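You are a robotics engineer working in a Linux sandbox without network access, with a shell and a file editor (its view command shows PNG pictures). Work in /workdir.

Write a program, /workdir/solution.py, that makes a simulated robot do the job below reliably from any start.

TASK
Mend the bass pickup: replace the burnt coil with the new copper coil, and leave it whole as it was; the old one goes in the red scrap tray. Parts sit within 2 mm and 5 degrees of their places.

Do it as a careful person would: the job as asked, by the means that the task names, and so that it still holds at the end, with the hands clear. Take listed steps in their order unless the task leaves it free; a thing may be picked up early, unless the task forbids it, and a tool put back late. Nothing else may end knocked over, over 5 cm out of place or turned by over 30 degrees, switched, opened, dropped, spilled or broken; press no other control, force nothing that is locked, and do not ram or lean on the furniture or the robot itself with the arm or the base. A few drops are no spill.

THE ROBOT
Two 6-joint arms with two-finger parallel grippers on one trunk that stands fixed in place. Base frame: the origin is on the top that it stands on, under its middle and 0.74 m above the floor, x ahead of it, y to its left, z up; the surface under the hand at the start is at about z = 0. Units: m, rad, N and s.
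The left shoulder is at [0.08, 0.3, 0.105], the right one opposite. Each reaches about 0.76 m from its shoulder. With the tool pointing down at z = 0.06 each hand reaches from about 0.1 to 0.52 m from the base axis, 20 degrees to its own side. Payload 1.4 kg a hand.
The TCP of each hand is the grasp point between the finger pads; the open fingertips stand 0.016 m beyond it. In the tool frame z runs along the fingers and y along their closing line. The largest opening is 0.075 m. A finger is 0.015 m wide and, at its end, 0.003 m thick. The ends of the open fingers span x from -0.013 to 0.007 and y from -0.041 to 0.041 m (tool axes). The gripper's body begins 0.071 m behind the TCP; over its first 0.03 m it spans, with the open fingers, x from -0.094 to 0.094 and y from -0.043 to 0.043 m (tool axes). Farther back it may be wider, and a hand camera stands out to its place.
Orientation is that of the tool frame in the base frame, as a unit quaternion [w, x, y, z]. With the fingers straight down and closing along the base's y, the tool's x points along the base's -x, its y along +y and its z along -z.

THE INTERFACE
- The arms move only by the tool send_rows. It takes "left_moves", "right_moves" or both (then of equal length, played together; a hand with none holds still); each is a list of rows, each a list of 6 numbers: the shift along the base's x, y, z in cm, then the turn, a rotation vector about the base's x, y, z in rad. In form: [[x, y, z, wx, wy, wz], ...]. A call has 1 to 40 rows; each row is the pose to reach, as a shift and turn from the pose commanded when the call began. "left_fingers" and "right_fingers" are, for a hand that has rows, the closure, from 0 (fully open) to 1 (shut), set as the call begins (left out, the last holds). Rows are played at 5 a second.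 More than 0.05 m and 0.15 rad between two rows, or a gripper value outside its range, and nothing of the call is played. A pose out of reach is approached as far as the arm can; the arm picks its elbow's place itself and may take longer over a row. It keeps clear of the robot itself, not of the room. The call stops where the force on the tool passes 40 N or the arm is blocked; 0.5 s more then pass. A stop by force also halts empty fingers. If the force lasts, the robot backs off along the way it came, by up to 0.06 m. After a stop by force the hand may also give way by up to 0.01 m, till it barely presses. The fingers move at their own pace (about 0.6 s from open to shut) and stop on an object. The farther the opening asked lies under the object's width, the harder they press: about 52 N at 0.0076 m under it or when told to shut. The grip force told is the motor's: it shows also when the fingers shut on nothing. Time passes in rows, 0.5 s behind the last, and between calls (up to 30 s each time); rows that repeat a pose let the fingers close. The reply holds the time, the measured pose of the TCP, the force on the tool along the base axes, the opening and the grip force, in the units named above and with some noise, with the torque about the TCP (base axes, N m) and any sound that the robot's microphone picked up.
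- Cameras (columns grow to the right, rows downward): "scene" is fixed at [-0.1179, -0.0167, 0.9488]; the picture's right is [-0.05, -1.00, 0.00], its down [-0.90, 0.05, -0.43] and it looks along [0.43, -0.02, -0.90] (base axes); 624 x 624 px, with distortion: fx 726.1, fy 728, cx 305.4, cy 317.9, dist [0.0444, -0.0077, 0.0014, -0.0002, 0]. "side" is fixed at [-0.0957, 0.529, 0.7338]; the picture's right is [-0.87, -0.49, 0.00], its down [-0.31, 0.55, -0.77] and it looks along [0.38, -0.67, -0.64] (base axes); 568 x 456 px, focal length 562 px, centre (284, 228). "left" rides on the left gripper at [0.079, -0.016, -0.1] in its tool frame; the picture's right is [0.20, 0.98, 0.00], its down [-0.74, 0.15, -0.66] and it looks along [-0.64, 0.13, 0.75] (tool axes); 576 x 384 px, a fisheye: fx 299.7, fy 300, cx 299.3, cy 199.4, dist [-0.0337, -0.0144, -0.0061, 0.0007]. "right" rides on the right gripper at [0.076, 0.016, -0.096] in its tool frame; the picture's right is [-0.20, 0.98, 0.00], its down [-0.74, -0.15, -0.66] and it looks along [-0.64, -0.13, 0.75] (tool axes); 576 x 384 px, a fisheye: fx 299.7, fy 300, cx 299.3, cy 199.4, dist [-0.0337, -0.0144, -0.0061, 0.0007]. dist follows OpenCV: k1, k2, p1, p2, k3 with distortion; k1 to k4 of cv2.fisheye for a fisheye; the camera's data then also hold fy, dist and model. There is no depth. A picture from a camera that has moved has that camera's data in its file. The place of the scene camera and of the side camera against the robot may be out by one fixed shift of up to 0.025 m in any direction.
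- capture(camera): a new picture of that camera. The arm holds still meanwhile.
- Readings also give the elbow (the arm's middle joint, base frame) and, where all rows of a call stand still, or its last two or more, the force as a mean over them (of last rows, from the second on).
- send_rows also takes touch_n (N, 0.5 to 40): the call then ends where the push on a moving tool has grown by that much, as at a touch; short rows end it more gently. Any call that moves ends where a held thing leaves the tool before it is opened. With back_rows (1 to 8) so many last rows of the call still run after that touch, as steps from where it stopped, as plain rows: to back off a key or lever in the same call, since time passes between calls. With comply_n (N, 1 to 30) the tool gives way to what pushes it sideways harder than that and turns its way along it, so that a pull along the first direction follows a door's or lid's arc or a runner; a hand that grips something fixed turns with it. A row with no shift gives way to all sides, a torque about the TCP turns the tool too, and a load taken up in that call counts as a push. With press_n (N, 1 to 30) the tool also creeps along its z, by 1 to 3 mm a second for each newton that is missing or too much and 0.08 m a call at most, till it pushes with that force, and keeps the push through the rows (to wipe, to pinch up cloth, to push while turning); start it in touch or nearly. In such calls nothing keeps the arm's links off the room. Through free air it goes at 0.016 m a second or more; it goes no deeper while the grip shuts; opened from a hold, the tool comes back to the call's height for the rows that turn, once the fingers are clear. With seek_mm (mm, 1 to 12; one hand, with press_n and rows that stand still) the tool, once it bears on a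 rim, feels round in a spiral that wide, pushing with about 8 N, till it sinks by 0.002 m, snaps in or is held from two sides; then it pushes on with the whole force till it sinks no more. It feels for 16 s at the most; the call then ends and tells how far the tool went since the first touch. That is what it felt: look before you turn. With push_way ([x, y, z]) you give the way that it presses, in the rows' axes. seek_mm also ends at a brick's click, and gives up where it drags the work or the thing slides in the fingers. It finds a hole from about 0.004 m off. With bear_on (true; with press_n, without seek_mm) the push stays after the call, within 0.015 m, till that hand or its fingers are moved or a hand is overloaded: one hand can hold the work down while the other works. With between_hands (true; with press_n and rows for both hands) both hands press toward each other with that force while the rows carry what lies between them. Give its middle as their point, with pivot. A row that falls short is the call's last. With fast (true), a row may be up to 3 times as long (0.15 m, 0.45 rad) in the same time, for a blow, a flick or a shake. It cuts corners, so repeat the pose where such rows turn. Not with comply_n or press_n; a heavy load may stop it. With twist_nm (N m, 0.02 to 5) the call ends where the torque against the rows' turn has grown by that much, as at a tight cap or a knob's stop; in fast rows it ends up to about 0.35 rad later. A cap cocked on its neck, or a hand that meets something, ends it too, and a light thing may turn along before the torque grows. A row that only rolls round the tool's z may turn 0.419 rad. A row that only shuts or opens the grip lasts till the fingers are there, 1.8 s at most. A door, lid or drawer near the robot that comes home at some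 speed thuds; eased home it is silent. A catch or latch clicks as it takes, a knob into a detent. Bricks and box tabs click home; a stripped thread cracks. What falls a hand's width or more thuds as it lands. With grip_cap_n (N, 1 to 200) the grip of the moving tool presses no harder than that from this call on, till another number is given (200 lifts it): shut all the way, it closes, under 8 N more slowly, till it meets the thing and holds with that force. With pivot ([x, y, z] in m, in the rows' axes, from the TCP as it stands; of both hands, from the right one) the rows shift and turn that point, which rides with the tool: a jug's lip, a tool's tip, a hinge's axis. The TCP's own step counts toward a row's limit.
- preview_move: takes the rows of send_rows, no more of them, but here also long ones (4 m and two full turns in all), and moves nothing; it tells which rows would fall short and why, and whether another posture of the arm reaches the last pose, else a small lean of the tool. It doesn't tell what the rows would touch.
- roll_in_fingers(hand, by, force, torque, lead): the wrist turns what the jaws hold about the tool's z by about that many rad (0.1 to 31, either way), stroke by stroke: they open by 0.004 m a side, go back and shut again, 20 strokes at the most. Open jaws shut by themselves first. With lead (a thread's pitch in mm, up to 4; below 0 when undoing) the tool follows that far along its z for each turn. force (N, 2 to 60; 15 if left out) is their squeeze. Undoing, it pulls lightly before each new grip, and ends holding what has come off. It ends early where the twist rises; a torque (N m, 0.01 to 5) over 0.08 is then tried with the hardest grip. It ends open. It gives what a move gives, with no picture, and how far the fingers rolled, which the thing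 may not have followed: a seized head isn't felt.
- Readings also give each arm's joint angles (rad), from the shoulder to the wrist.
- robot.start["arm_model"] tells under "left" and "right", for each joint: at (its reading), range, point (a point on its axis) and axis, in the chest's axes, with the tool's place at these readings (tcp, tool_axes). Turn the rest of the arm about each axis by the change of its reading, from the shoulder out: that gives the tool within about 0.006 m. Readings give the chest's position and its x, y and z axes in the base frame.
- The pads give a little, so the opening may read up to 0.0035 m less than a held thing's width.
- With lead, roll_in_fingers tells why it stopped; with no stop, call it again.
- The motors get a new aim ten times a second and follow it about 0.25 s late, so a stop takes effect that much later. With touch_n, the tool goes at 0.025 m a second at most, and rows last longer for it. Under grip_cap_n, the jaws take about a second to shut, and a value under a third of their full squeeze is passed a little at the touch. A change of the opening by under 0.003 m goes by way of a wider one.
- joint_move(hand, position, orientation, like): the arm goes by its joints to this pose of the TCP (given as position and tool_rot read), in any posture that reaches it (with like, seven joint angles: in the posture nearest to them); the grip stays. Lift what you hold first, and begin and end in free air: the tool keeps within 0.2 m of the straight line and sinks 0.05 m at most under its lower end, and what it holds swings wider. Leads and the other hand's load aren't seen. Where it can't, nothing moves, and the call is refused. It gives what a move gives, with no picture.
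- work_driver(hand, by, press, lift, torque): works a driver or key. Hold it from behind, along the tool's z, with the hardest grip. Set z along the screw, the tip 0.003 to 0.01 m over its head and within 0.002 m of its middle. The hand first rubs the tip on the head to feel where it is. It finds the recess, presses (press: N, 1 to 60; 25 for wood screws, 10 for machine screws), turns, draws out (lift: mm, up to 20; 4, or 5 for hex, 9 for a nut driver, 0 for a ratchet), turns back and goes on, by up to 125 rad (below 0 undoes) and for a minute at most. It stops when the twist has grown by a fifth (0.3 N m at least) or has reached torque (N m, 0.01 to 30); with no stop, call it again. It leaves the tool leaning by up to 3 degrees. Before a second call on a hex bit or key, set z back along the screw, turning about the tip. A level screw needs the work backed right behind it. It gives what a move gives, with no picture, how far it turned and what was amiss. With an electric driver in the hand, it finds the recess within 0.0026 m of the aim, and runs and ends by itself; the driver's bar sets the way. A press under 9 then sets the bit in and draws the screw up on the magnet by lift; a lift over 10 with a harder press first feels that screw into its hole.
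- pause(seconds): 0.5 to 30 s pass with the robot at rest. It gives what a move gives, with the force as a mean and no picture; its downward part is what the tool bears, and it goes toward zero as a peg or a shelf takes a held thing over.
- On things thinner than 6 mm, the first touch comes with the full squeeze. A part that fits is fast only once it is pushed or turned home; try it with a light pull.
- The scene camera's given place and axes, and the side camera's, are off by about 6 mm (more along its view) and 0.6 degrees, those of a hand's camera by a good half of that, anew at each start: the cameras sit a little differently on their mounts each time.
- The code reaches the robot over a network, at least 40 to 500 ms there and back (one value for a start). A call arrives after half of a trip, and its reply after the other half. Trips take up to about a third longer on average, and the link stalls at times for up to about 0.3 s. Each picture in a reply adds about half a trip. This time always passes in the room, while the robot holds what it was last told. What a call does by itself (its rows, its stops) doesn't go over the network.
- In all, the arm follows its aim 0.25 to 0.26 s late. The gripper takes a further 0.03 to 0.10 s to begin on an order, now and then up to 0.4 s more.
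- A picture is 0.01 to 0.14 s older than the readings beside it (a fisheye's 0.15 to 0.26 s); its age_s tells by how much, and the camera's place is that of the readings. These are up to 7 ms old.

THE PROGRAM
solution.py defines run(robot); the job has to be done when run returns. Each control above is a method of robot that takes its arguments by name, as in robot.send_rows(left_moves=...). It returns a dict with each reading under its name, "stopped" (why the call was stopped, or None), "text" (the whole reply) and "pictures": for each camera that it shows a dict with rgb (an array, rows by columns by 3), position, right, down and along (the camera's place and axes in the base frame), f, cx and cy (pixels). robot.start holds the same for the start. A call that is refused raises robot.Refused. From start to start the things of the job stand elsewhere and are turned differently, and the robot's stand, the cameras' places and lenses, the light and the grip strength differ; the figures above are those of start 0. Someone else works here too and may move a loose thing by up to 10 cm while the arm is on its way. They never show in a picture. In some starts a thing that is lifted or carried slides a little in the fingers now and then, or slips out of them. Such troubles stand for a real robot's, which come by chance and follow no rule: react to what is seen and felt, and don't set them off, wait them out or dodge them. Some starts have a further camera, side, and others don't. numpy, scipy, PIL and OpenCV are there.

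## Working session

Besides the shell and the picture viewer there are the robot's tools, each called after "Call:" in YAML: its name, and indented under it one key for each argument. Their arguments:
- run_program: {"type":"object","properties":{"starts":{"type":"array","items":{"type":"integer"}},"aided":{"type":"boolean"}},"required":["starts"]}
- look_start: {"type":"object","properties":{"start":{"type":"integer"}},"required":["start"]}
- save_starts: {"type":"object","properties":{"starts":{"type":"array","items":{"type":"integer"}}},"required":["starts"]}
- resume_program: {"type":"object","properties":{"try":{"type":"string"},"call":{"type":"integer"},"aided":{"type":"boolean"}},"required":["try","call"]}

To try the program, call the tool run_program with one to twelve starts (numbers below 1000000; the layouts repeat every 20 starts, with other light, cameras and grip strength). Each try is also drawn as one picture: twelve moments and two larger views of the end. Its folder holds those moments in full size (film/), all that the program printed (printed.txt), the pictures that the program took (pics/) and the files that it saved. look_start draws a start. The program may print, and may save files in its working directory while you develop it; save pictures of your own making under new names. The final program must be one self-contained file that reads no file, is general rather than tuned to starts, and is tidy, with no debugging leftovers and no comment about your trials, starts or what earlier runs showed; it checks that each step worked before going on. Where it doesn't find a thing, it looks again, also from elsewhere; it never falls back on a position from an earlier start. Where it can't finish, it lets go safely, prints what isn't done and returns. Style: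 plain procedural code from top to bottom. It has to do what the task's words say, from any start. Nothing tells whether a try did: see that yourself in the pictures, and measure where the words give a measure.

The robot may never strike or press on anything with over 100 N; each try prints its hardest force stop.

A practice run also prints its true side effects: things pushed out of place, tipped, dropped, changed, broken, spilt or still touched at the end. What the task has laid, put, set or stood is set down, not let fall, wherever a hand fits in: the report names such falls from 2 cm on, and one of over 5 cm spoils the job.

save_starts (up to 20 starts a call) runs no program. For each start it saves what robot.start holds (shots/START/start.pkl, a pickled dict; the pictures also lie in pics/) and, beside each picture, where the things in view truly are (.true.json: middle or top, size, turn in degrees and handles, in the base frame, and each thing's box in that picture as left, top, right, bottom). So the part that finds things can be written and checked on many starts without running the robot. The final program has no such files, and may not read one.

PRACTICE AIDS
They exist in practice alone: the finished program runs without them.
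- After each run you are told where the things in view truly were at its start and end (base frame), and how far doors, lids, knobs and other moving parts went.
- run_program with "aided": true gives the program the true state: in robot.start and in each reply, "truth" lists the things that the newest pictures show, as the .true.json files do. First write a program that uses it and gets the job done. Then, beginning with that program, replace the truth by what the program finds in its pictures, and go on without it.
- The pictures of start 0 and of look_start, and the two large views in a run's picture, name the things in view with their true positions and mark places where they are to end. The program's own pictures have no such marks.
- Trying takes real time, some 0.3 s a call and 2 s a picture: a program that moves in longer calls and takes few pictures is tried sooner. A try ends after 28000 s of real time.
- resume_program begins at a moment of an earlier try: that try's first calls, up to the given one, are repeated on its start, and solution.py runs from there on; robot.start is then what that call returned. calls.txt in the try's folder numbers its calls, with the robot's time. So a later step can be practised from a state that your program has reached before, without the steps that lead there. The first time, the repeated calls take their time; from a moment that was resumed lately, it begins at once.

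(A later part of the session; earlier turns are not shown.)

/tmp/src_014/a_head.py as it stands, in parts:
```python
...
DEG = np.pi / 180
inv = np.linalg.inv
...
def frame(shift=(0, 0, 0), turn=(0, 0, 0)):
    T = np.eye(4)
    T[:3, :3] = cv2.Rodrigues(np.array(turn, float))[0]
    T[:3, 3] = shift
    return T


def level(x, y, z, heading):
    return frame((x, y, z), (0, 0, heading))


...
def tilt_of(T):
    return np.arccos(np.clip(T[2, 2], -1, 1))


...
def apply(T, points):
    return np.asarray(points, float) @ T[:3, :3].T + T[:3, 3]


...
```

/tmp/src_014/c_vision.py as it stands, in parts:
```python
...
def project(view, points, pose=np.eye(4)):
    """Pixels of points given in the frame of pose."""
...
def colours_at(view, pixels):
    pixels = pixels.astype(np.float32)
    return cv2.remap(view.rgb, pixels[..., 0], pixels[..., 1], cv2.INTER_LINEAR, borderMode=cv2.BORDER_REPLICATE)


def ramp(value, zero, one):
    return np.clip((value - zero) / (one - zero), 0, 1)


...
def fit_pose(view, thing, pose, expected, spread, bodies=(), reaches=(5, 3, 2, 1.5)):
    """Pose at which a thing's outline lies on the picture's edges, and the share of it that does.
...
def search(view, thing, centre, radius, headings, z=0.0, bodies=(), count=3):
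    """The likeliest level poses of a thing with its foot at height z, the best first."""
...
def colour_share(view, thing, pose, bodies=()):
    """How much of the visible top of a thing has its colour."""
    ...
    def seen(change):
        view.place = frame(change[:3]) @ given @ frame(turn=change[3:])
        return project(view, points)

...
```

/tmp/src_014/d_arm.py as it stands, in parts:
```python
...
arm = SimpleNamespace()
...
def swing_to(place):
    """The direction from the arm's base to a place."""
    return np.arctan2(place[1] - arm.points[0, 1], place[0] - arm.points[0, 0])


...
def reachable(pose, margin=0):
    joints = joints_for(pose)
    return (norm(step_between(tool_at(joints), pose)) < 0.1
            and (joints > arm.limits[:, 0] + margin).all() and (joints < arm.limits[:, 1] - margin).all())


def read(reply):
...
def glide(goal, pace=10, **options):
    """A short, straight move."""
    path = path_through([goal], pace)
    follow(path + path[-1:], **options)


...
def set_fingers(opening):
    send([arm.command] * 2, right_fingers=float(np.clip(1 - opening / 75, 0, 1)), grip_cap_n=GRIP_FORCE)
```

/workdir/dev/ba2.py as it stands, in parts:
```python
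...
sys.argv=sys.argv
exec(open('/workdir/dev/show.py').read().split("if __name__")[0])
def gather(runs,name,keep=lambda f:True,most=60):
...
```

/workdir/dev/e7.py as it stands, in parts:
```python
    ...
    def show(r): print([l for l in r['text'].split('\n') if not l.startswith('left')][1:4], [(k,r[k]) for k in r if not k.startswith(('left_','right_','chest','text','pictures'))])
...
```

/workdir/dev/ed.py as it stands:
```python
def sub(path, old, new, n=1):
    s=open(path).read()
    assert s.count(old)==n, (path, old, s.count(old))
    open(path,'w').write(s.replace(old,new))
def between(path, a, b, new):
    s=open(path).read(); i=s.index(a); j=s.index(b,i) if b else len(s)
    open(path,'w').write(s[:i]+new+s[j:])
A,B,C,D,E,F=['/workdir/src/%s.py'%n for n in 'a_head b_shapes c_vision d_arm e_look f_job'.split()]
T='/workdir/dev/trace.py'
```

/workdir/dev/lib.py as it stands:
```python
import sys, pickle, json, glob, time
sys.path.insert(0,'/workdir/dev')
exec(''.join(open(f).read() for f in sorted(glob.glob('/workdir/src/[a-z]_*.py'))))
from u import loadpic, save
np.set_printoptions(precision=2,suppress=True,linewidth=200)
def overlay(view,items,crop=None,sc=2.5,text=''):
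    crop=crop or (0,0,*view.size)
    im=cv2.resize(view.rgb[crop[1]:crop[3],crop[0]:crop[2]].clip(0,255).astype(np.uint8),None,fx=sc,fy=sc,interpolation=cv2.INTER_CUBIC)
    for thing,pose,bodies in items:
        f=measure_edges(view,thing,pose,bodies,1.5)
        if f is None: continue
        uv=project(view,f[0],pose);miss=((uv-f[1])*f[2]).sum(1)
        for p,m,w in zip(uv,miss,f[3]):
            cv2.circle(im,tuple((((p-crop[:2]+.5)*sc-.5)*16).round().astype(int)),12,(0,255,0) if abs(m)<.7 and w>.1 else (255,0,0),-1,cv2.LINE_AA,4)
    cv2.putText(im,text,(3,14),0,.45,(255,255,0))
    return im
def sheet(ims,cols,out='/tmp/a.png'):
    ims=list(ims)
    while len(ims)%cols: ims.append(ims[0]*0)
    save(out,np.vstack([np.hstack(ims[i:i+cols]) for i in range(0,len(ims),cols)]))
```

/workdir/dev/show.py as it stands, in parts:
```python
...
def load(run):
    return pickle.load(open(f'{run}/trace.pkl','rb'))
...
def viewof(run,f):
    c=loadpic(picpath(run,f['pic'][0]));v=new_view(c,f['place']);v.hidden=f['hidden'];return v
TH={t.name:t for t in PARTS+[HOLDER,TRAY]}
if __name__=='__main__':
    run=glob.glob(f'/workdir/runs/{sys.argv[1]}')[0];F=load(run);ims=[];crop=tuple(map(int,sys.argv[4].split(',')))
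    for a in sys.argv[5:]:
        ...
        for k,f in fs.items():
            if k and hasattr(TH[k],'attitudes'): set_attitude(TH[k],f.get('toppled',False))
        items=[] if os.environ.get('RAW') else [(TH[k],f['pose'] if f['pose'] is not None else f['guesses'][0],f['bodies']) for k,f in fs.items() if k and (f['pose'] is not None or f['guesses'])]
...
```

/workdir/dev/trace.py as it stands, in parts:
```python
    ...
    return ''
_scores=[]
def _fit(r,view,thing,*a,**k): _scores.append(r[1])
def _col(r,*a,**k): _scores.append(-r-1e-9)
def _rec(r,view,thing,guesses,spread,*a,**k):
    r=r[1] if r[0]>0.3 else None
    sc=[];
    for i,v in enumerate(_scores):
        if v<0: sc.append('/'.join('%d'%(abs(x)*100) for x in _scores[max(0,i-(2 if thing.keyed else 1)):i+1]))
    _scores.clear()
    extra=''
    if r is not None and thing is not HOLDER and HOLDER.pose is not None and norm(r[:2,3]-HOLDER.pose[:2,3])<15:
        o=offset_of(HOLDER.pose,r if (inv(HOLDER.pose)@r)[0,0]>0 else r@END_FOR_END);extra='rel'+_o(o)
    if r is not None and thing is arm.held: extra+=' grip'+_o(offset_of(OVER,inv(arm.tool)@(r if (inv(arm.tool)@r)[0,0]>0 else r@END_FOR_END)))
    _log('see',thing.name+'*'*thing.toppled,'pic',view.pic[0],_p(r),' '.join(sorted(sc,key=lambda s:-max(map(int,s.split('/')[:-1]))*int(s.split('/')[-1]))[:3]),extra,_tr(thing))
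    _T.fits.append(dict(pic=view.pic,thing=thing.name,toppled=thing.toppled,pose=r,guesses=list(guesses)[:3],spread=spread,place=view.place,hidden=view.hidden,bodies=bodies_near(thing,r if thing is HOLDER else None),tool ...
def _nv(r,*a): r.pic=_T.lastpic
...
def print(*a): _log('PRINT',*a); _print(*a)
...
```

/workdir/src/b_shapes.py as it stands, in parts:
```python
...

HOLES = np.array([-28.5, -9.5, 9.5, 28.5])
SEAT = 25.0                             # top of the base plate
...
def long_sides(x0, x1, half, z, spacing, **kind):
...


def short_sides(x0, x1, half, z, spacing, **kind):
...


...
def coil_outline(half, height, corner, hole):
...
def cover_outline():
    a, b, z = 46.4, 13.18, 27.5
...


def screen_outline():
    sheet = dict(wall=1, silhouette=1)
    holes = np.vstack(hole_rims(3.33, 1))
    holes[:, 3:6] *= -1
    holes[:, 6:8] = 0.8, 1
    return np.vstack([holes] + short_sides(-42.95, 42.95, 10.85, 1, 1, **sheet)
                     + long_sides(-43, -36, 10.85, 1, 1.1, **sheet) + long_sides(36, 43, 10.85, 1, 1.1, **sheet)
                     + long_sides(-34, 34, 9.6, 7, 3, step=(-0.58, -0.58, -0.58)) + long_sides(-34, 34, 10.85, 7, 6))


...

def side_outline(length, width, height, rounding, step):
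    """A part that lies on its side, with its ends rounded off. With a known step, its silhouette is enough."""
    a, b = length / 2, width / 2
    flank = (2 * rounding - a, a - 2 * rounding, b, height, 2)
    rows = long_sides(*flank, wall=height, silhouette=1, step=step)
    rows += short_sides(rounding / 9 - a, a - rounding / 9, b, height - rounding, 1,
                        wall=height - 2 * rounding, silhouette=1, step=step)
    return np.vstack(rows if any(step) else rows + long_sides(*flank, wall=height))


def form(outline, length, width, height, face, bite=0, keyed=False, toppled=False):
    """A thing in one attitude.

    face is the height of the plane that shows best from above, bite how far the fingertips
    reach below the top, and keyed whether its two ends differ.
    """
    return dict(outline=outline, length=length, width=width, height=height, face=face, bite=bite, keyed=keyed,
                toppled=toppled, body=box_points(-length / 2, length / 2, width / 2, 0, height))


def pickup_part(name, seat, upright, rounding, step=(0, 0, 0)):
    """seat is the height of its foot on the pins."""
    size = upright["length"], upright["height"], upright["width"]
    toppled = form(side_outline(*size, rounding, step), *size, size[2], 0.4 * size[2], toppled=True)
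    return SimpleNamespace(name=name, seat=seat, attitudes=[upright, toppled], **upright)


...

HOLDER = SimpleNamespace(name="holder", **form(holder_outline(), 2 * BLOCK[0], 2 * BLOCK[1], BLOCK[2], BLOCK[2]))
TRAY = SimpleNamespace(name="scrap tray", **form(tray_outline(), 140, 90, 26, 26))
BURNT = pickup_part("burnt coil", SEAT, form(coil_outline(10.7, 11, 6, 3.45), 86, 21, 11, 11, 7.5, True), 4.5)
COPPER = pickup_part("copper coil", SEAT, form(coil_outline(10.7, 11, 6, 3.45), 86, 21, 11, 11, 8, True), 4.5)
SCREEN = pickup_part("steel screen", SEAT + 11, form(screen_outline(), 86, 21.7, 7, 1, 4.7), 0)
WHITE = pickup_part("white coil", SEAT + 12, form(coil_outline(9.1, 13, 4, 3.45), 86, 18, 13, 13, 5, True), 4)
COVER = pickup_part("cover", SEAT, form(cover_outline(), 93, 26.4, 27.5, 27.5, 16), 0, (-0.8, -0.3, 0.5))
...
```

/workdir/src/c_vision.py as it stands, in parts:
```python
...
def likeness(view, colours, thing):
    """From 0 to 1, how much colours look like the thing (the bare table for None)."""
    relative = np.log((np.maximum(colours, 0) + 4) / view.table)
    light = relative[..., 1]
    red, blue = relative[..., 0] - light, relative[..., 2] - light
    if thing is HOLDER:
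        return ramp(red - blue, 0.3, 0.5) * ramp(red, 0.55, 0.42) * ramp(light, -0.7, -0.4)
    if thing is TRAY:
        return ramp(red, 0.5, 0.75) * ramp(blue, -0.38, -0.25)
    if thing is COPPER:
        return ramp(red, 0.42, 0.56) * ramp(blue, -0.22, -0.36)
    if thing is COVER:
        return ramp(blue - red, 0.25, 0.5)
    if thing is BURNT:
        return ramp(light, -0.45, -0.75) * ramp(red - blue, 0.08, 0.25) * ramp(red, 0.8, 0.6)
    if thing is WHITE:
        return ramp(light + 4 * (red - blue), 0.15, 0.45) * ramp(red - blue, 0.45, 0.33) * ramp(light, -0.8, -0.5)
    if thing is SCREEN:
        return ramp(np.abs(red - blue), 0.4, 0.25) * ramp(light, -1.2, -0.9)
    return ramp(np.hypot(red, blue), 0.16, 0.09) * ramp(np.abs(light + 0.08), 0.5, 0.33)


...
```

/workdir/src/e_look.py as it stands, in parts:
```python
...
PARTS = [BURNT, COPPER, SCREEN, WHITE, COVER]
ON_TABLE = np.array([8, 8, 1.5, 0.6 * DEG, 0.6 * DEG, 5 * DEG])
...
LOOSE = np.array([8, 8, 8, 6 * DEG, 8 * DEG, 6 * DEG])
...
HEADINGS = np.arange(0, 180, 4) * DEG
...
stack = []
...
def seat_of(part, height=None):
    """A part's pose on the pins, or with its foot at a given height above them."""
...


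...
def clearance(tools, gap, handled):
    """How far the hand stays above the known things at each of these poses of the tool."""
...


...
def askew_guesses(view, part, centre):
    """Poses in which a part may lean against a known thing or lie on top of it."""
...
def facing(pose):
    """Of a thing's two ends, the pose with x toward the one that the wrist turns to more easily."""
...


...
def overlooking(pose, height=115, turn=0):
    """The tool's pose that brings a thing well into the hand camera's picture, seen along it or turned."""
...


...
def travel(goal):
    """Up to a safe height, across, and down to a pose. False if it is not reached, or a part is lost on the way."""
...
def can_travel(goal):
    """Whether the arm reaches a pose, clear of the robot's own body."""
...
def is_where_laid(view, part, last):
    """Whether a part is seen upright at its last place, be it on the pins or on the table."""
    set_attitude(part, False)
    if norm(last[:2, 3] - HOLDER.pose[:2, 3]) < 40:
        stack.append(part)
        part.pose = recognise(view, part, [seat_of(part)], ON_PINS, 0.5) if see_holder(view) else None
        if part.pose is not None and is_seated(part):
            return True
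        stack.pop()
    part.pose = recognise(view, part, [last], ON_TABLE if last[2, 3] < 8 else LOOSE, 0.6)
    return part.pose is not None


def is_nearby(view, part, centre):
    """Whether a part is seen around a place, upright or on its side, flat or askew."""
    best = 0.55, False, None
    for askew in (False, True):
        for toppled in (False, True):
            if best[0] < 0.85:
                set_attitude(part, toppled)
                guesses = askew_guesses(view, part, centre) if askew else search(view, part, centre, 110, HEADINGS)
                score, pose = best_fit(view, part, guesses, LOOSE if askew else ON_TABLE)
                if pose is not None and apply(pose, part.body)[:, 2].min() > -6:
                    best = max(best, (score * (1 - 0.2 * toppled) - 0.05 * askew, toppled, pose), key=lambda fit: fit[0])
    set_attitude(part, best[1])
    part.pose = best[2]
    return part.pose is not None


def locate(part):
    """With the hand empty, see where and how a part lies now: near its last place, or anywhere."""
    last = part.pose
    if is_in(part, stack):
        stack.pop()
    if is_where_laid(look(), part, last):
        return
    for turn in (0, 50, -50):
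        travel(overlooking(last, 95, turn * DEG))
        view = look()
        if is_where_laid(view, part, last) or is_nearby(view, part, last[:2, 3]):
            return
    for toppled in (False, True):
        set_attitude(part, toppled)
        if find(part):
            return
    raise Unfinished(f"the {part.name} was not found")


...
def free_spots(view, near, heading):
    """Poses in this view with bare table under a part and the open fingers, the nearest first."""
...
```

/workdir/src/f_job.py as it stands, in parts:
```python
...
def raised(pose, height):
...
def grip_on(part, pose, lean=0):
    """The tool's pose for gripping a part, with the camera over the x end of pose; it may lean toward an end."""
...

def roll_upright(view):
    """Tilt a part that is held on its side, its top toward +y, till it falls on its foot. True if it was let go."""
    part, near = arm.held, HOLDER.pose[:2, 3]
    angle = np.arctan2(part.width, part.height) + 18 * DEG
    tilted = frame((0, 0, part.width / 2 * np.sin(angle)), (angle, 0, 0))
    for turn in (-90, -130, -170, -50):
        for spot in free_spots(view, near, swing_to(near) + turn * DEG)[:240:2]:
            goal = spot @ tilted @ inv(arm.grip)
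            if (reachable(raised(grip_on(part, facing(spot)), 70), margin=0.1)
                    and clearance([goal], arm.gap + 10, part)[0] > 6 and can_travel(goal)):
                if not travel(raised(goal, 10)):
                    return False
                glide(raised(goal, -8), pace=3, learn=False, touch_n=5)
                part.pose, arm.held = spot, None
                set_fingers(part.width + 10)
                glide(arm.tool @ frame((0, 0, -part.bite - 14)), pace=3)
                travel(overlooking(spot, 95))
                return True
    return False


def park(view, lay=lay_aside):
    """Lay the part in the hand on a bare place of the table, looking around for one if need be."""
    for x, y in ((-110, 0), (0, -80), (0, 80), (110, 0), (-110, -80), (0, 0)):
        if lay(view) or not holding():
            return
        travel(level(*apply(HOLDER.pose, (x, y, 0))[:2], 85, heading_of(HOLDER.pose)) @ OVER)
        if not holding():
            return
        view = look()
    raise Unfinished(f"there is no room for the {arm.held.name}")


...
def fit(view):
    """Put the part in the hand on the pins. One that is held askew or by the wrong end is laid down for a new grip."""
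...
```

View /tmp/a.png

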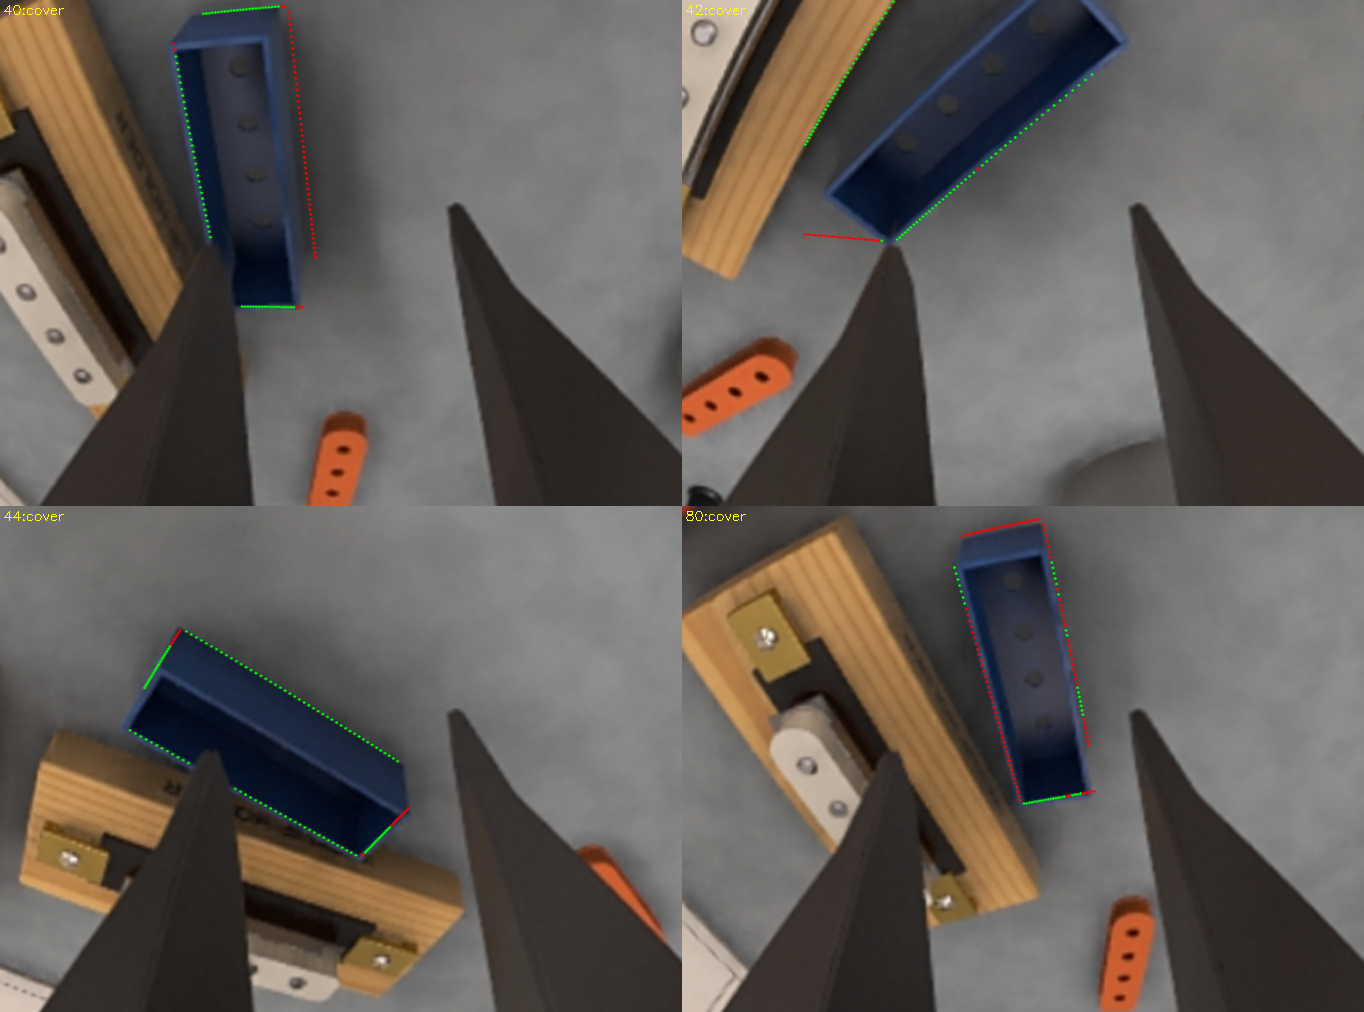

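```bash
cd /workdir && cat > /tmp/e.py <<'EOF'
exec(open('dev/ed.py').read())
between(B,'def side_outline','def form','')
between(B,'def pickup_part','HOLDER = Simple','''def toppled_form(length, width, height, rounding=0, step=(0, 0, 0)):
    """A part that is not on its foot, with its ends rounded off. With a known step, its silhouette is enough."""
    a, b = length / 2, width / 2
    flank = (2 * rounding - a, a - 2 * rounding, b, height, 2)
    rows = long_sides(*flank, wall=height, silhouette=1, step=step)
    rows += short_sides(rounding / 9 - a, a - rounding / 9, b, height - rounding, 1,
                        wall=height - 2 * rounding, silhouette=1, step=step)
    if not any(step):
        rows += long_sides(*flank, wall=height)
    return form(np.vstack(rows), length, width, height, height, 0.4 * height, toppled=True)


def pickup_part(name, seat, *attitudes):
    """seat is the height of its foot on the pins; the first attitude is the upright one."""
    return SimpleNamespace(name=name, seat=seat, attitudes=attitudes, **attitudes[0])


def set_attitude(part, attitude):
    vars(part).update(attitude)


''')
between(B,'BURNT = pickup','PINS = ','''COIL = form(coil_outline(10.7, 11, 6, 3.45), 86, 21, 11, 11, 7.7, True), toppled_form(86, 11, 21, 4.5)
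BURNT = pickup_part("burnt coil", SEAT, *COIL)
COPPER = pickup_part("copper coil", SEAT, *COIL)
SCREEN = pickup_part("steel screen", SEAT + 11, form(screen_outline(), 86, 21.7, 7, 1, 4.7), toppled_form(86, 7, 21.7))
WHITE = pickup_part("white coil", SEAT + 12, form(coil_outline(9.1, 13, 4, 3.45), 86, 18, 13, 13, 5, True),
                    toppled_form(86, 13, 18, 4))
COVER = pickup_part("cover", SEAT, form(cover_outline(), 92.8, 26.4, 27.5, 27.5, 16),
                    *[toppled_form(92.8, *section, step=(-0.8, -0.3, 0.5)) for section in ((27.5, 26.4), (26.4, 27.5))])
''')
sub(E,'set_attitude(part, False)','set_attitude(part, part.attitudes[0])')
between(E,'def is_nearby','def locate','''def is_nearby(view, part, centre):
    """Whether a part is seen around a place, upright or toppled, flat or askew."""
    best = 0.55, part.attitudes[0], None
    for askew in (False, True):
        for attitude in part.attitudes:
            set_attitude(part, attitude)
            guesses = askew_guesses(view, part, centre) if askew else search(view, part, centre, 110, HEADINGS)
            score, pose = best_fit(view, part, guesses, LOOSE if askew else ON_TABLE)
            if pose is not None and apply(pose, part.body)[:, 2].min() > -6:
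                best = max(best, (score * (1 - 0.2 * part.toppled - 0.06 * askew), attitude, pose), key=lambda fit: fit[0])
        if best[0] > 0.72:
            break
    set_attitude(part, best[1])
    part.pose = best[2]
    return part.pose is not None


''')
sub(E,'''    for toppled in (False, True):
        set_attitude(part, toppled)
        if find''','''    for attitude in part.attitudes:
        set_attitude(part, attitude)
        if find''')
between(F,'def roll_upright','def park','''def roll_upright(view):
    """Set a toppled part, held with its top toward +y, on its edge and pull it over. True if it was let go."""
    part, near = arm.held, HOLDER.pose[:2, 3]
    tilted = frame((0, part.width / 2, -1.5), (45 * DEG, 0, 0)) @ frame((0, part.width / 2, 0))
    pull = frame((0, -45, 8))
    for turn in (-90, -130, -50, -170, -10):
        for spot in free_spots(view, near, swing_to(near) + turn * DEG)[:240:3]:
            goal, end = spot @ tilted @ inv(arm.grip), spot @ pull @ tilted @ inv(arm.grip)
            if (reachable(raised(grip_on(part, facing(spot)), 60), margin=0.1)
                    and clearance([goal, end], arm.gap + 6, part).min() > 4 and can_travel(goal) and can_travel(end)):
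                if not travel(raised(goal, 12)):
                    return False
                glide(goal, pace=4, learn=False)
                part.pose, arm.held = spot, None
                set_fingers(part.width + 5)
                glide(end, pace=3, learn=False)
                travel(overlooking(spot, 95))
                return True
    return False


''')
sub('dev/show.py',"set_attitude(TH[k],f.get('toppled',False))","set_attitude(TH[k],TH[k].attitudes[int(f.get('toppled',0))])")
sub(T,"thing.name+'*'*thing.toppled","thing.name+'*'*_att(thing)")
sub(T,"toppled=thing.toppled","toppled=_att(thing)")
sub(T,"_scores=[]\n","_scores=[]\ndef _att(t): return [a['outline'] is t.outline for a in t.attitudes].index(True) if hasattr(t,'attitudes') else 0\n")
EOF
python3 /tmp/e.py
cat > dev/topple_test.py <<'EOF'
# offline: is_nearby on logged pictures where a part is toppled
import sys
exec(open('/workdir/dev/show.py').read().split("if __name__")[0])
name=sys.argv[1]; key={'cover':'cover','white coil':'white','steel screen':'screen'}.get(name,name)
part=TH[name]; ims=[]
bf=best_fit
def best_fit(view,thing,guesses,spread):
    r=bf(view,thing,guesses,spread)
    if r[1] is not None: log.append('%d%s:%d'%([a['outline'] is thing.outline for a in thing.attitudes].index(True),'a' if spread is LOOSE else '',r[0]*100))
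    return r
for run in sys.argv[2:]:
    run='/workdir/runs/'+run; seen=set(); n=0
    for f in load(run):
        t=[x for x in f['truth'] or [] if key in x['name']]
        if f['thing']!=name or f['held'] or f['pic'][1]!='right' or f['pic'] in seen or not t or abs(t[0]['tilt'])<30 or f['tool'][2,3]>120: continue
        seen.add(f['pic']); n+=1
        if n>5: break
        arm.held=None; HOLDER.pose=f['holder']; HOLDER.reversed=False; TRAY.pose=HOLDER.pose@level(160,15,0,90*DEG)
        stack[:]=[TH[s] for s in f['stack'] if s!=name]
        for p in PARTS: p.pose=seat_of(p)
        v=viewof(run,f); log=[]; t0=time.time()
        ok=is_nearby(v,part,np.array(t[0]['centre'][:2])*1000+[15,20])
        print(run[-11:],f['pic'][0],'true',np.round(np.array(t[0]['centre'])*1000),t[0]['tilt'],'|',' '.join(log),'|',ok and (part.pose[:3,3].round(1),round(tilt_of(part.pose)/DEG,1),part.width),'%.1fs'%(time.time()-t0))
        ims.append(overlay(v,[(part,part.pose,[])] if ok else [],(100,20,500,320),0.85,run[-5:]+str(f['pic'][0])))
sheet(ims,4)
EOF
python3 dev/topple_test.py cover 014_start14 014_start18 015_start14 015_start18
```

```text
014_start14 39 true [ 201. -144.   14.] 180 | 0:54 1:72 2:70 0a:63 1a:96 2a:96 | (array([ 206.7, -139.8,   -1.6]), np.float64(7.3), 27.5) 5.3s
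014_start14 41 true [ 201. -144.   14.] 180 | 0:31 1:38 2:39 0a:39 1a:51 2a:54 | False 5.3s
014_start14 43 true [ 201. -144.   14.] 180 | 0:30 1:47 2:46 0a:40 1a:53 2a:64 | False 6.3s
014_start14 45 true [ 201. -144.   14.] 180 | 0:47 1:68 2:65 0a:61 1a:92 2a:92 | False 6.1s
014_start14 47 true [ 201. -144.   14.] 180 | 0:58 1:91 2:75 | (array([ 204.4, -143.5,    0.9]), np.float64(0.2), 27.5) 1.1s
014_start18 37 true [ 375. -122.   14.] 180 | 0:34 1:75 2:96 | (array([ 362. , -129. ,   -1.3]), np.float64(0.4), 26.4) 1.1s
014_start18 39 true [ 375. -122.   14.] 180 | 0:32 1:60 2:96 | (array([ 361.5, -128.9,   -2.3]), np.float64(0.5), 26.4) 1.0s
014_start18 41 true [ 375. -122.   14.] 180 | 0:59 1:74 2:81 0a:61 1a:90 2a:94 | (array([ 360.6, -128.3,   -1.8]), np.float64(3.1), 26.4) 6.3s
014_start18 45 true [ 375. -122.   14.] 180 | 0:66 1:67 2:98 | (array([ 360.6, -125.9,   -2.1]), np.float64(0.2), 26.4) 1.2s
014_start18 48 true [ 375. -122.   14.] 180 | 0:32 1:56 2:81 0a:38 1a:67 2a:82 | (array([ 362.6, -129.1,   -2.3]), np.float64(0.7), 26.4) 5.8s
015_start14 38 true [ 201. -127.   14.] 180 | 0:47 1:81 2:76 0a:52 1a:87 2a:93 | (array([ 206.1, -126.3,    0.2]), np.float64(5.6), 26.4) 5.3s
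015_start14 40 true [ 201. -127.   14.] 180 | 0:31 1:39 2:40 0a:32 1a:40 2a:40 | False 5.3s
015_start14 42 true [ 201. -127.   14.] 180 | 0:39 1:46 2:48 0a:46 1a:50 2a:51 | False 9.0s
015_start14 44 true [ 201. -127.   14.] 180 | 0:30 1:59 2:75 0a:57 1a:86 2a:88 | (array([ 205.9, -129.2,   -4. ]), np.float64(0.4), 26.4) 5.4s
015_start14 49 true [ 201. -127.   14.] 180 | 0:20 1:26 2:30 0a:22 1a:28 2a:36 | False 5.5s
015_start18 37 true [ 368. -117.   14.] 180 | 0:26 1:62 2:97 | (array([ 355.3, -124.1,   -1.5]), np.float64(0.3), 26.4) 1.1s
015_start18 39 true [ 368. -117.   14.] 180 | 0:30 1:45 2:80 0a:37 1a:81 2a:82 | (array([ 355.1, -124. ,   -1.7]), np.float64(0.4), 26.4) 5.2s
015_start18 41 true [ 368. -117.   14.] 180 | 0:32 1:71 2:79 0a:60 1a:89 2a:92 | (array([ 354.1, -123.2,   -1.9]), np.float64(3.2), 26.4) 5.8s
015_start18 45 true [ 368. -117.   14.] 180 | 0:52 1:61 2:89 0a:52 1a:81 2a:90 | (array([ 354. , -120.7,   -1.7]), np.float64(0.3), 26.4) 6.3s
```

View /tmp/a.png

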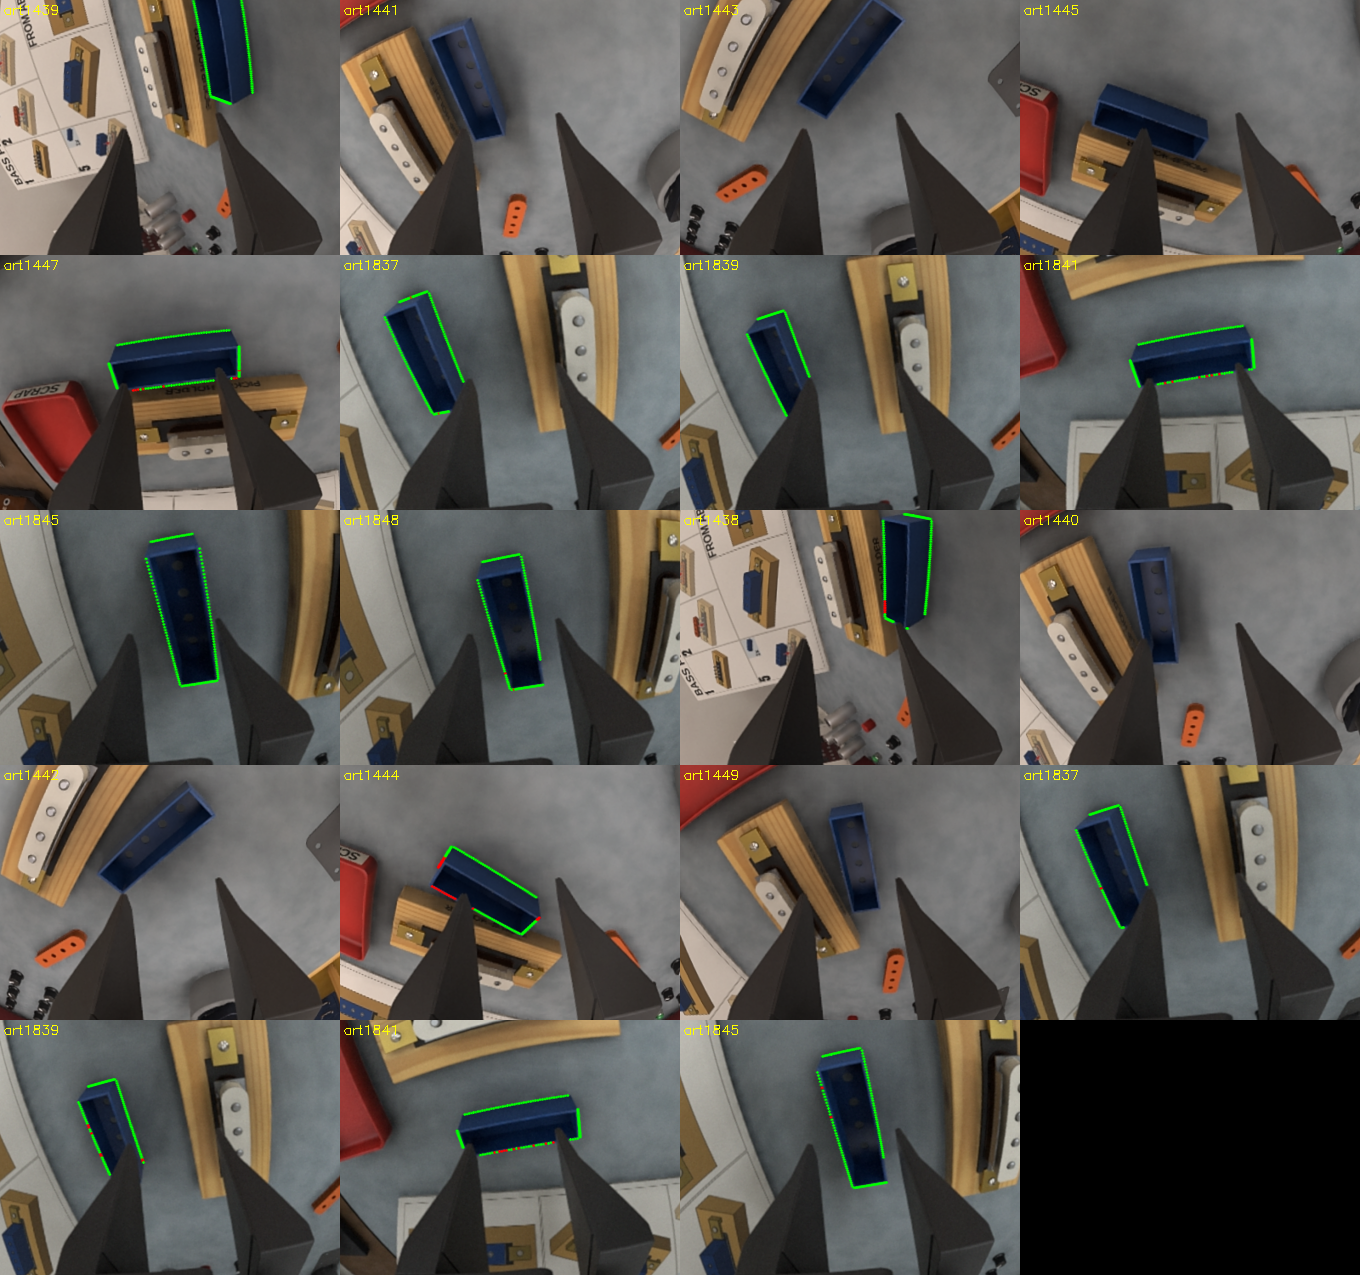

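```bash
cd /workdir && cat > /tmp/t.py <<'EOF'
exec(open('/workdir/dev/show.py').read().split("if __name__")[0])
run='/workdir/runs/015_start14';F=load(run);ims=[]
set_attitude(COVER,COVER.attitudes[2])
for n in (40,42,49):
    f=[f for f in F if f['pic'][0]==n][0];v=viewof(run,f)
    g=level(205,-128,-1,78.7*DEG)
    p,s=fit_pose(v,COVER,g,g,ON_TABLE,(),(7,5,3,2,1.5))
    pts=[[(x,y,27.5) for x in (-30,0,30)] for y in (-7,7)]
    c=colours_at(v,project(v,pts,p));rel=np.log((c+4)/v.table)
    print(n,p[:3,3],s,colour_share(v,COVER,p),(rel[...,2]-rel[...,0]).ravel(),[q[:2,3].round() for q in search(v,COVER,g[:2,3],110,HEADINGS)])
    uv=project(v,[(0,0,14)],p)[0].astype(int)
    ims.append(overlay(v,[(COVER,p,[])],(uv[0]-75,max(uv[1]-85,0),uv[0]+75,max(uv[1]-85,0)+170),3,str(n)))
sheet(ims,3)
EOF
python3 /tmp/t.py
```

```text
40 [ 204.13 -127.99   -1.96] 0.5940266262062533 0.6770451068878174 [1.19 0.9  0.93 0.29 0.24 1.47] [array([ 205., -130.]), array([ 202., -142.]), array([ 203., -117.])]
42 [ 205.52 -127.64   -1.46] 0.6607551600295837 0.7707640528678894 [0.48 0.04 1.4  1.4  1.1  1.2 ] [array([ 205., -130.]), array([ 207., -117.]), array([ 203., -142.])]
49 [ 202.53 -127.09   -2.94] 0.7503554441302351 0.4103374183177948 [0.39 0.19 1.44 0.27 0.14 1.51] [array([ 203., -130.]), array([ 205., -117.]), array([ 200., -142.])]
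```

View /tmp/a.png

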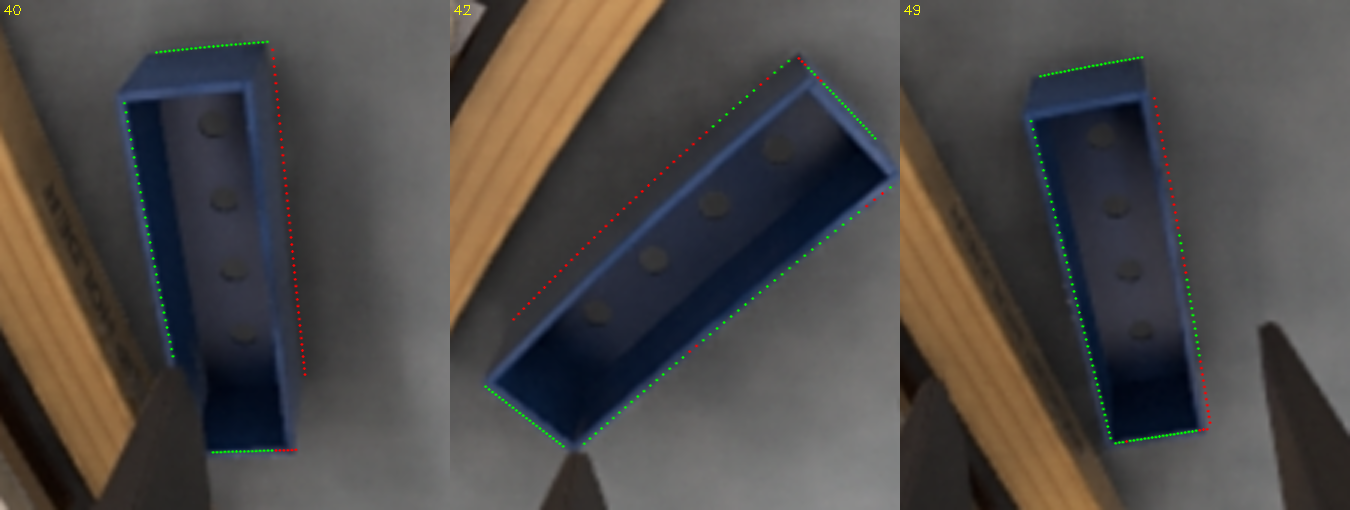

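```bash
cd /workdir && cat > /tmp/e.py <<'EOF'
exec(open('dev/ed.py').read())
between(B,'def toppled_form','def pickup_part','''def on_side(length, width, height, rounding):
    """A part that lies on its side, with its ends rounded off."""
    a, b = length / 2, width / 2
    flank = (2 * rounding - a, a - 2 * rounding, b, height, 2)
    rows = long_sides(*flank, wall=height) + long_sides(*flank, wall=height, silhouette=1)
    rows += short_sides(rounding / 9 - a, a - rounding / 9, b, height - rounding, 1, wall=height - 2 * rounding, silhouette=1)
    return form(np.vstack(rows), length, width, height, height, 0.4 * height, toppled=True)


''')
sub(B,'def screen_outline','''def hollow_outline():
    """The cover upside down shows the edge from its rim to its dark inside."""
    a, b, z, inward = 46.4 - RIM, 13.18 - RIM, 27.5, (-0.45, -0.5, -0.7)
    return np.vstack(long_sides(-a, a, b, z, 2, step=inward) + short_sides(-a, a, b, z, 1, step=inward)
                     + short_sides(-46.4, 46.4, b, z, 2, wall=z, silhouette=1))


def screen_outline''')
sub(B,'HOLES = np','RIM = float(__import__("os").environ.get("RIM",1.4))\nHOLES = np')
between(B,'COIL = form','PINS = ','''COIL = form(coil_outline(10.7, 11, 6, 3.45), 86, 21, 11, 11, 7.7, True), on_side(86, 11, 21, 4.5)
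BURNT = pickup_part("burnt coil", SEAT, *COIL)
COPPER = pickup_part("copper coil", SEAT, *COIL)
SCREEN = pickup_part("steel screen", SEAT + 11, form(screen_outline(), 86, 21.7, 7, 1, 4.7), on_side(86, 7, 21.7, 0))
WHITE = pickup_part("white coil", SEAT + 12, form(coil_outline(9.1, 13, 4, 3.45), 86, 18, 13, 13, 5, True),
                    on_side(86, 13, 18, 4))
COVER = pickup_part("cover", SEAT, form(cover_outline(), 92.8, 26.4, 27.5, 27.5, 16), on_side(92.8, 27.5, 26.4, 0),
                    form(hollow_outline(), 92.8, 26.4, 27.5, 27.5, 11, toppled=True))
''')
sub(C,'ramp(blue - red, 0.25, 0.5)','ramp(blue - red, 0.1, 0.3)')
sub('dev/topple_test.py','if n>5: break','if n>int(os.environ.get("N",5)): break')
EOF
python3 /tmp/e.py
for r in 1.0 1.4 1.8; do echo RIM $r; RIM=$r python3 /tmp/t.py | cut -c1-70; done;  N=9 python3 dev/topple_test.py cover 014_start14 014_start18 015_start14 | sed 's/np.float64//; s/array//'
```

```text
RIM 1.0
40 [ 205.77 -127.71   -2.12] 0.6071809465381441 0.8567800521850586 [1.
42 [ 204.6  -127.64   -2.97] 0.5898086367007228 0.8552998900413513 [0.
49 [ 204.14 -126.72   -3.15] 0.6133675733066456 0.7806957364082336 [0.
RIM 1.4
40 [ 205.43 -128.01   -1.39] 0.8134399051532897 0.8535914421081543 [1.
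42 [ 205.4  -127.91   -2.28] 0.8793136414081207 0.8638901710510254 [0.
49 [ 203.9  -126.7    -2.83] 0.8787433369923429 0.7731642723083496 [0.
RIM 1.8
40 [ 205.13 -128.79    0.08] 0.8678964792133905 0.8491838574409485 [1.
42 [ 205.44 -129.01    0.15] 0.9644808463123732 0.8681156635284424 [0.
49 [ 203.61 -128.05   -0.42] 0.91841746174245 0.7913250923156738 [0.43
014_start14 39 true [ 201. -144.   14.] 180 | 0:54 1:68 2:85 0a:63 1a:88 2a:92 | (([ 205.7, -141.5,    0.4]), (1.6), 26.4) 5.8s
014_start14 41 true [ 201. -144.   14.] 180 | 0:39 1:51 2:62 0a:50 1a:72 2a:68 | False 7.1s
014_start14 43 true [ 201. -144.   14.] 180 | 0:50 1:44 2:83 0a:47 1a:77 2a:84 | (([ 206.5, -143.8,   -1.7]), (0.6), 26.4) 8.6s
014_start14 45 true [ 201. -144.   14.] 180 | 0:41 1:66 2:84 0a:61 1a:85 2a:86 | (([ 206.2, -145.1,   -2. ]), (1.2), 26.4) 7.1s
014_start14 47 true [ 201. -144.   14.] 180 | 0:58 1:99 2:75 | (([ 205.8, -142.8,   -2.4]), (1.1), 27.5) 1.1s
014_start14 51 true [ 201. -144.   14.] 180 | 0:61 1:85 2:75 0a:52 1a:86 2a:75 | (([ 205. , -143.3,   -4.3]), (0.1), 27.5) 7.1s
014_start14 82 true [347.  32.  13.] 90 | 0:48 1:96 2:34 | (([352.9,  31.4,   0.3]), (0.6), 27.5) 1.3s
014_start14 84 true [347.  32.  13.] 90 | 0:48 1:96 2:36 | (([353.3,  31.6,   1.3]), (0.5), 27.5) 1.4s
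014_start14 86 true [347.  32.  13.] 90 | 0:50 1:96 2:34 | (([351.4,  30.3,   1.6]), (1.4), 27.5) 1.4s
014_start18 37 true [ 375. -122.   14.] 180 | 0:35 1:58 2:87 0a:56 1a:84 2a:92 | (([ 362.7, -127.8,   -2.7]), (0.9), 26.4) 6.9s
014_start18 39 true [ 375. -122.   14.] 180 | 0:32 1:35 2:85 0a:53 1a:93 2a:98 | (([ 361.8, -127.9,   -2.7]), (0.7), 26.4) 6.5s
014_start18 41 true [ 375. -122.   14.] 180 | 0:59 1:66 2:83 0a:61 1a:86 2a:85 | (([ 361.1, -128.6,   -3.7]), (0.6), 26.4) 7.5s
014_start18 45 true [ 375. -122.   14.] 180 | 0:66 1:44 2:49 0a:66 1a:75 2a:69 | (([ 360.7, -126. ,   -1.9]), (0.4), 26.4) 7.3s
014_start18 48 true [ 375. -122.   14.] 180 | 0:40 1:49 2:57 0a:46 1a:63 2a:58 | False 7.5s
014_start18 49 true [ 375. -122.   14.] 180 | 0:38 1:52 2:56 0a:45 1a:62 2a:58 | False 8.0s
014_start18 51 true [ 375. -122.   14.] 180 | 0:37 1:38 2:59 0a:37 1a:46 2a:61 | False 7.6s
014_start18 53 true [ 375. -122.   14.] 180 | 0:43 1:43 2:85 0a:57 1a:86 2a:89 | (([ 362.4, -128.6,   -2.7]), (0.7), 26.4) 6.7s
014_start18 55 true [ 375. -122.   14.] 180 | 0:42 1:53 2:90 | (([ 360.8, -126.1,   -3.7]), (1.1), 26.4) 1.1s
015_start14 38 true [ 201. -127.   14.] 180 | 0:50 1:71 2:83 0a:51 1a:88 2a:94 | (([ 201.9, -126.4,    2.6]), (3.6), 26.4) 6.4s
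015_start14 40 true [ 201. -127.   14.] 180 | 0:42 1:53 2:68 0a:44 1a:89 2a:72 | (([ 205.8, -128.5,   -1.2]), (5.6), 27.5) 7.0s
015_start14 42 true [ 201. -127.   14.] 180 | 0:44 1:57 2:75 0a:51 1a:66 2a:80 | (([ 205.4, -128. ,   -2.2]), (0.6), 26.4) 13.0s
015_start14 44 true [ 201. -127.   14.] 180 | 0:31 1:86 2:86 0a:57 1a:88 2a:90 | (([ 205.2, -129. ,   -2.6]), (1.2), 26.4) 8.2s
015_start14 49 true [ 201. -127.   14.] 180 | 0:36 1:58 2:68 0a:40 1a:57 2a:69 | False 7.1s
015_start14 55 true [ 201. -127.   14.] 180 | 0:38 1:58 2:60 0a:39 1a:62 2a:60 | False 7.8s
015_start14 60 true [ 201. -127.   14.] 180 | 0:38 1:51 2:59 0a:39 1a:61 2a:59 | False 8.1s
015_start14 65 true [ 201. -127.   14.] 180 | 0:39 1:49 2:62 0a:40 1a:63 2a:61 | False 8.2s
015_start14 70 true [ 201. -127.   14.] 180 | 0:45 1:74 2:73 0a:46 1a:59 2a:75 | (([ 205.6, -129.3,   -2.1]), (0.9), 27.5) 7.9s
```

```bash
cd /workdir && for r in 1.8 2.0 2.2; do echo RIM $r; RIM=$r python3 /tmp/t.py | cut -c1-70; done; cat > /tmp/e.py <<'EOF'
exec(open('dev/ed.py').read())
sub(E,'''    best = 0.55, part.attitudes[0], None''','''    best = 0, part.attitudes[0], None''')
sub(E,'''            if pose is not None and apply(pose, part.body)[:, 2].min() > -6:''','''            if score > 0.6 and apply(pose, part.body)[:, 2].min() > -6:''')
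sub(E,'if best[0] > 0.72:','if best[0] > 0.7:')
EOF
python3 /tmp/e.py; RIM=2.0 N=5 python3 dev/topple_test.py cover 014_start14 014_start18 015_start14 | sed 's/np.float64//; s/array//'
```

```text
RIM 1.8
40 [ 205.13 -128.79    0.08] 0.8678964792133905 0.8491838574409485 [1.
42 [ 205.44 -129.01    0.15] 0.9644808463123732 0.8681156635284424 [0.
49 [ 203.61 -128.05   -0.42] 0.91841746174245 0.7913250923156738 [0.43
RIM 2.0
40 [ 205.18 -128.78    0.22] 0.7637937726576913 0.8422610759735107 [1.
42 [ 205.69 -129.26    0.71] 0.8831357841549615 0.8724266886711121 [0.
49 [ 203.62 -128.3     0.12] 0.8590517762949842 0.8027892112731934 [0.
RIM 2.2
40 [ 205.15 -128.84    0.44] 0.6998517780489848 0.847702145576477 [1.3
42 [ 205.73 -129.23    0.86] 0.6622005369049623 0.8675761818885803 [0.
49 [ 203.98 -128.08   -0.19] 0.6601163565267494 0.8363441824913025 [0.
014_start14 39 true [ 201. -144.   14.] 180 | 0:54 1:68 2:95 | (([ 204.2, -142.3,    2.5]), (0.4), 26.4) 1.0s
014_start14 41 true [ 201. -144.   14.] 180 | 0:39 1:51 2:66 0a:50 1a:72 2a:68 | (([ 205.9, -144.6,    1.4]), (0.5), 26.4) 5.8s
014_start14 43 true [ 201. -144.   14.] 180 | 0:50 1:44 2:78 0a:47 1a:77 2a:84 | (([ 206.9, -144.6,    0.6]), (0.4), 26.4) 8.1s
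014_start14 45 true [ 201. -144.   14.] 180 | 0:41 1:66 2:94 | (([ 204.8, -145.4,    0.3]), (0.1), 26.4) 0.9s
014_start14 47 true [ 201. -144.   14.] 180 | 0:58 1:99 2:96 | (([ 205.8, -142.8,   -2.4]), (1.1), 27.5) 1.0s
014_start18 37 true [ 375. -122.   14.] 180 | 0:35 1:58 2:94 | (([ 361.7, -129.5,    0.4]), (0.8), 26.4) 0.9s
014_start18 39 true [ 375. -122.   14.] 180 | 0:32 1:35 2:98 | (([ 360.4, -129.9,    1.1]), (0.3), 26.4) 1.2s
014_start18 41 true [ 375. -122.   14.] 180 | 0:59 1:66 2:88 | (([ 360.1, -128.3,   -1.4]), (0.5), 26.4) 1.1s
014_start18 45 true [ 375. -122.   14.] 180 | 0:66 1:44 2:79 0a:66 1a:75 2a:78 | (([ 360.7, -126. ,   -1.9]), (0.4), 26.4) 5.7s
014_start18 48 true [ 375. -122.   14.] 180 | 0:40 1:49 2:67 0a:46 1a:63 2a:67 | (([ 362. , -130. ,    0.4]), (0.2), 26.4) 5.3s
015_start14 38 true [ 201. -127.   14.] 180 | 0:50 1:71 2:96 | (([ 204.1, -126.5,    2. ]), (0.5), 26.4) 1.0s
015_start14 40 true [ 201. -127.   14.] 180 | 0:42 1:53 2:64 0a:44 1a:89 2a:73 | (([ 205.8, -128.5,   -1.2]), (5.6), 27.5) 6.1s
015_start14 42 true [ 201. -127.   14.] 180 | 0:44 1:57 2:77 0a:51 1a:66 2a:79 | (([ 205.7, -129.5,    1.1]), (0.8), 26.4) 11.1s
015_start14 44 true [ 201. -127.   14.] 180 | 0:31 1:86 2:92 | (([ 203.7, -129.6,   -0. ]), (0.1), 26.4) 0.9s
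015_start14 49 true [ 201. -127.   14.] 180 | 0:36 1:58 2:69 0a:40 1a:57 2a:68 | (([ 203.5, -128.6,    0.6]), (0.3), 26.4) 6.4s
```

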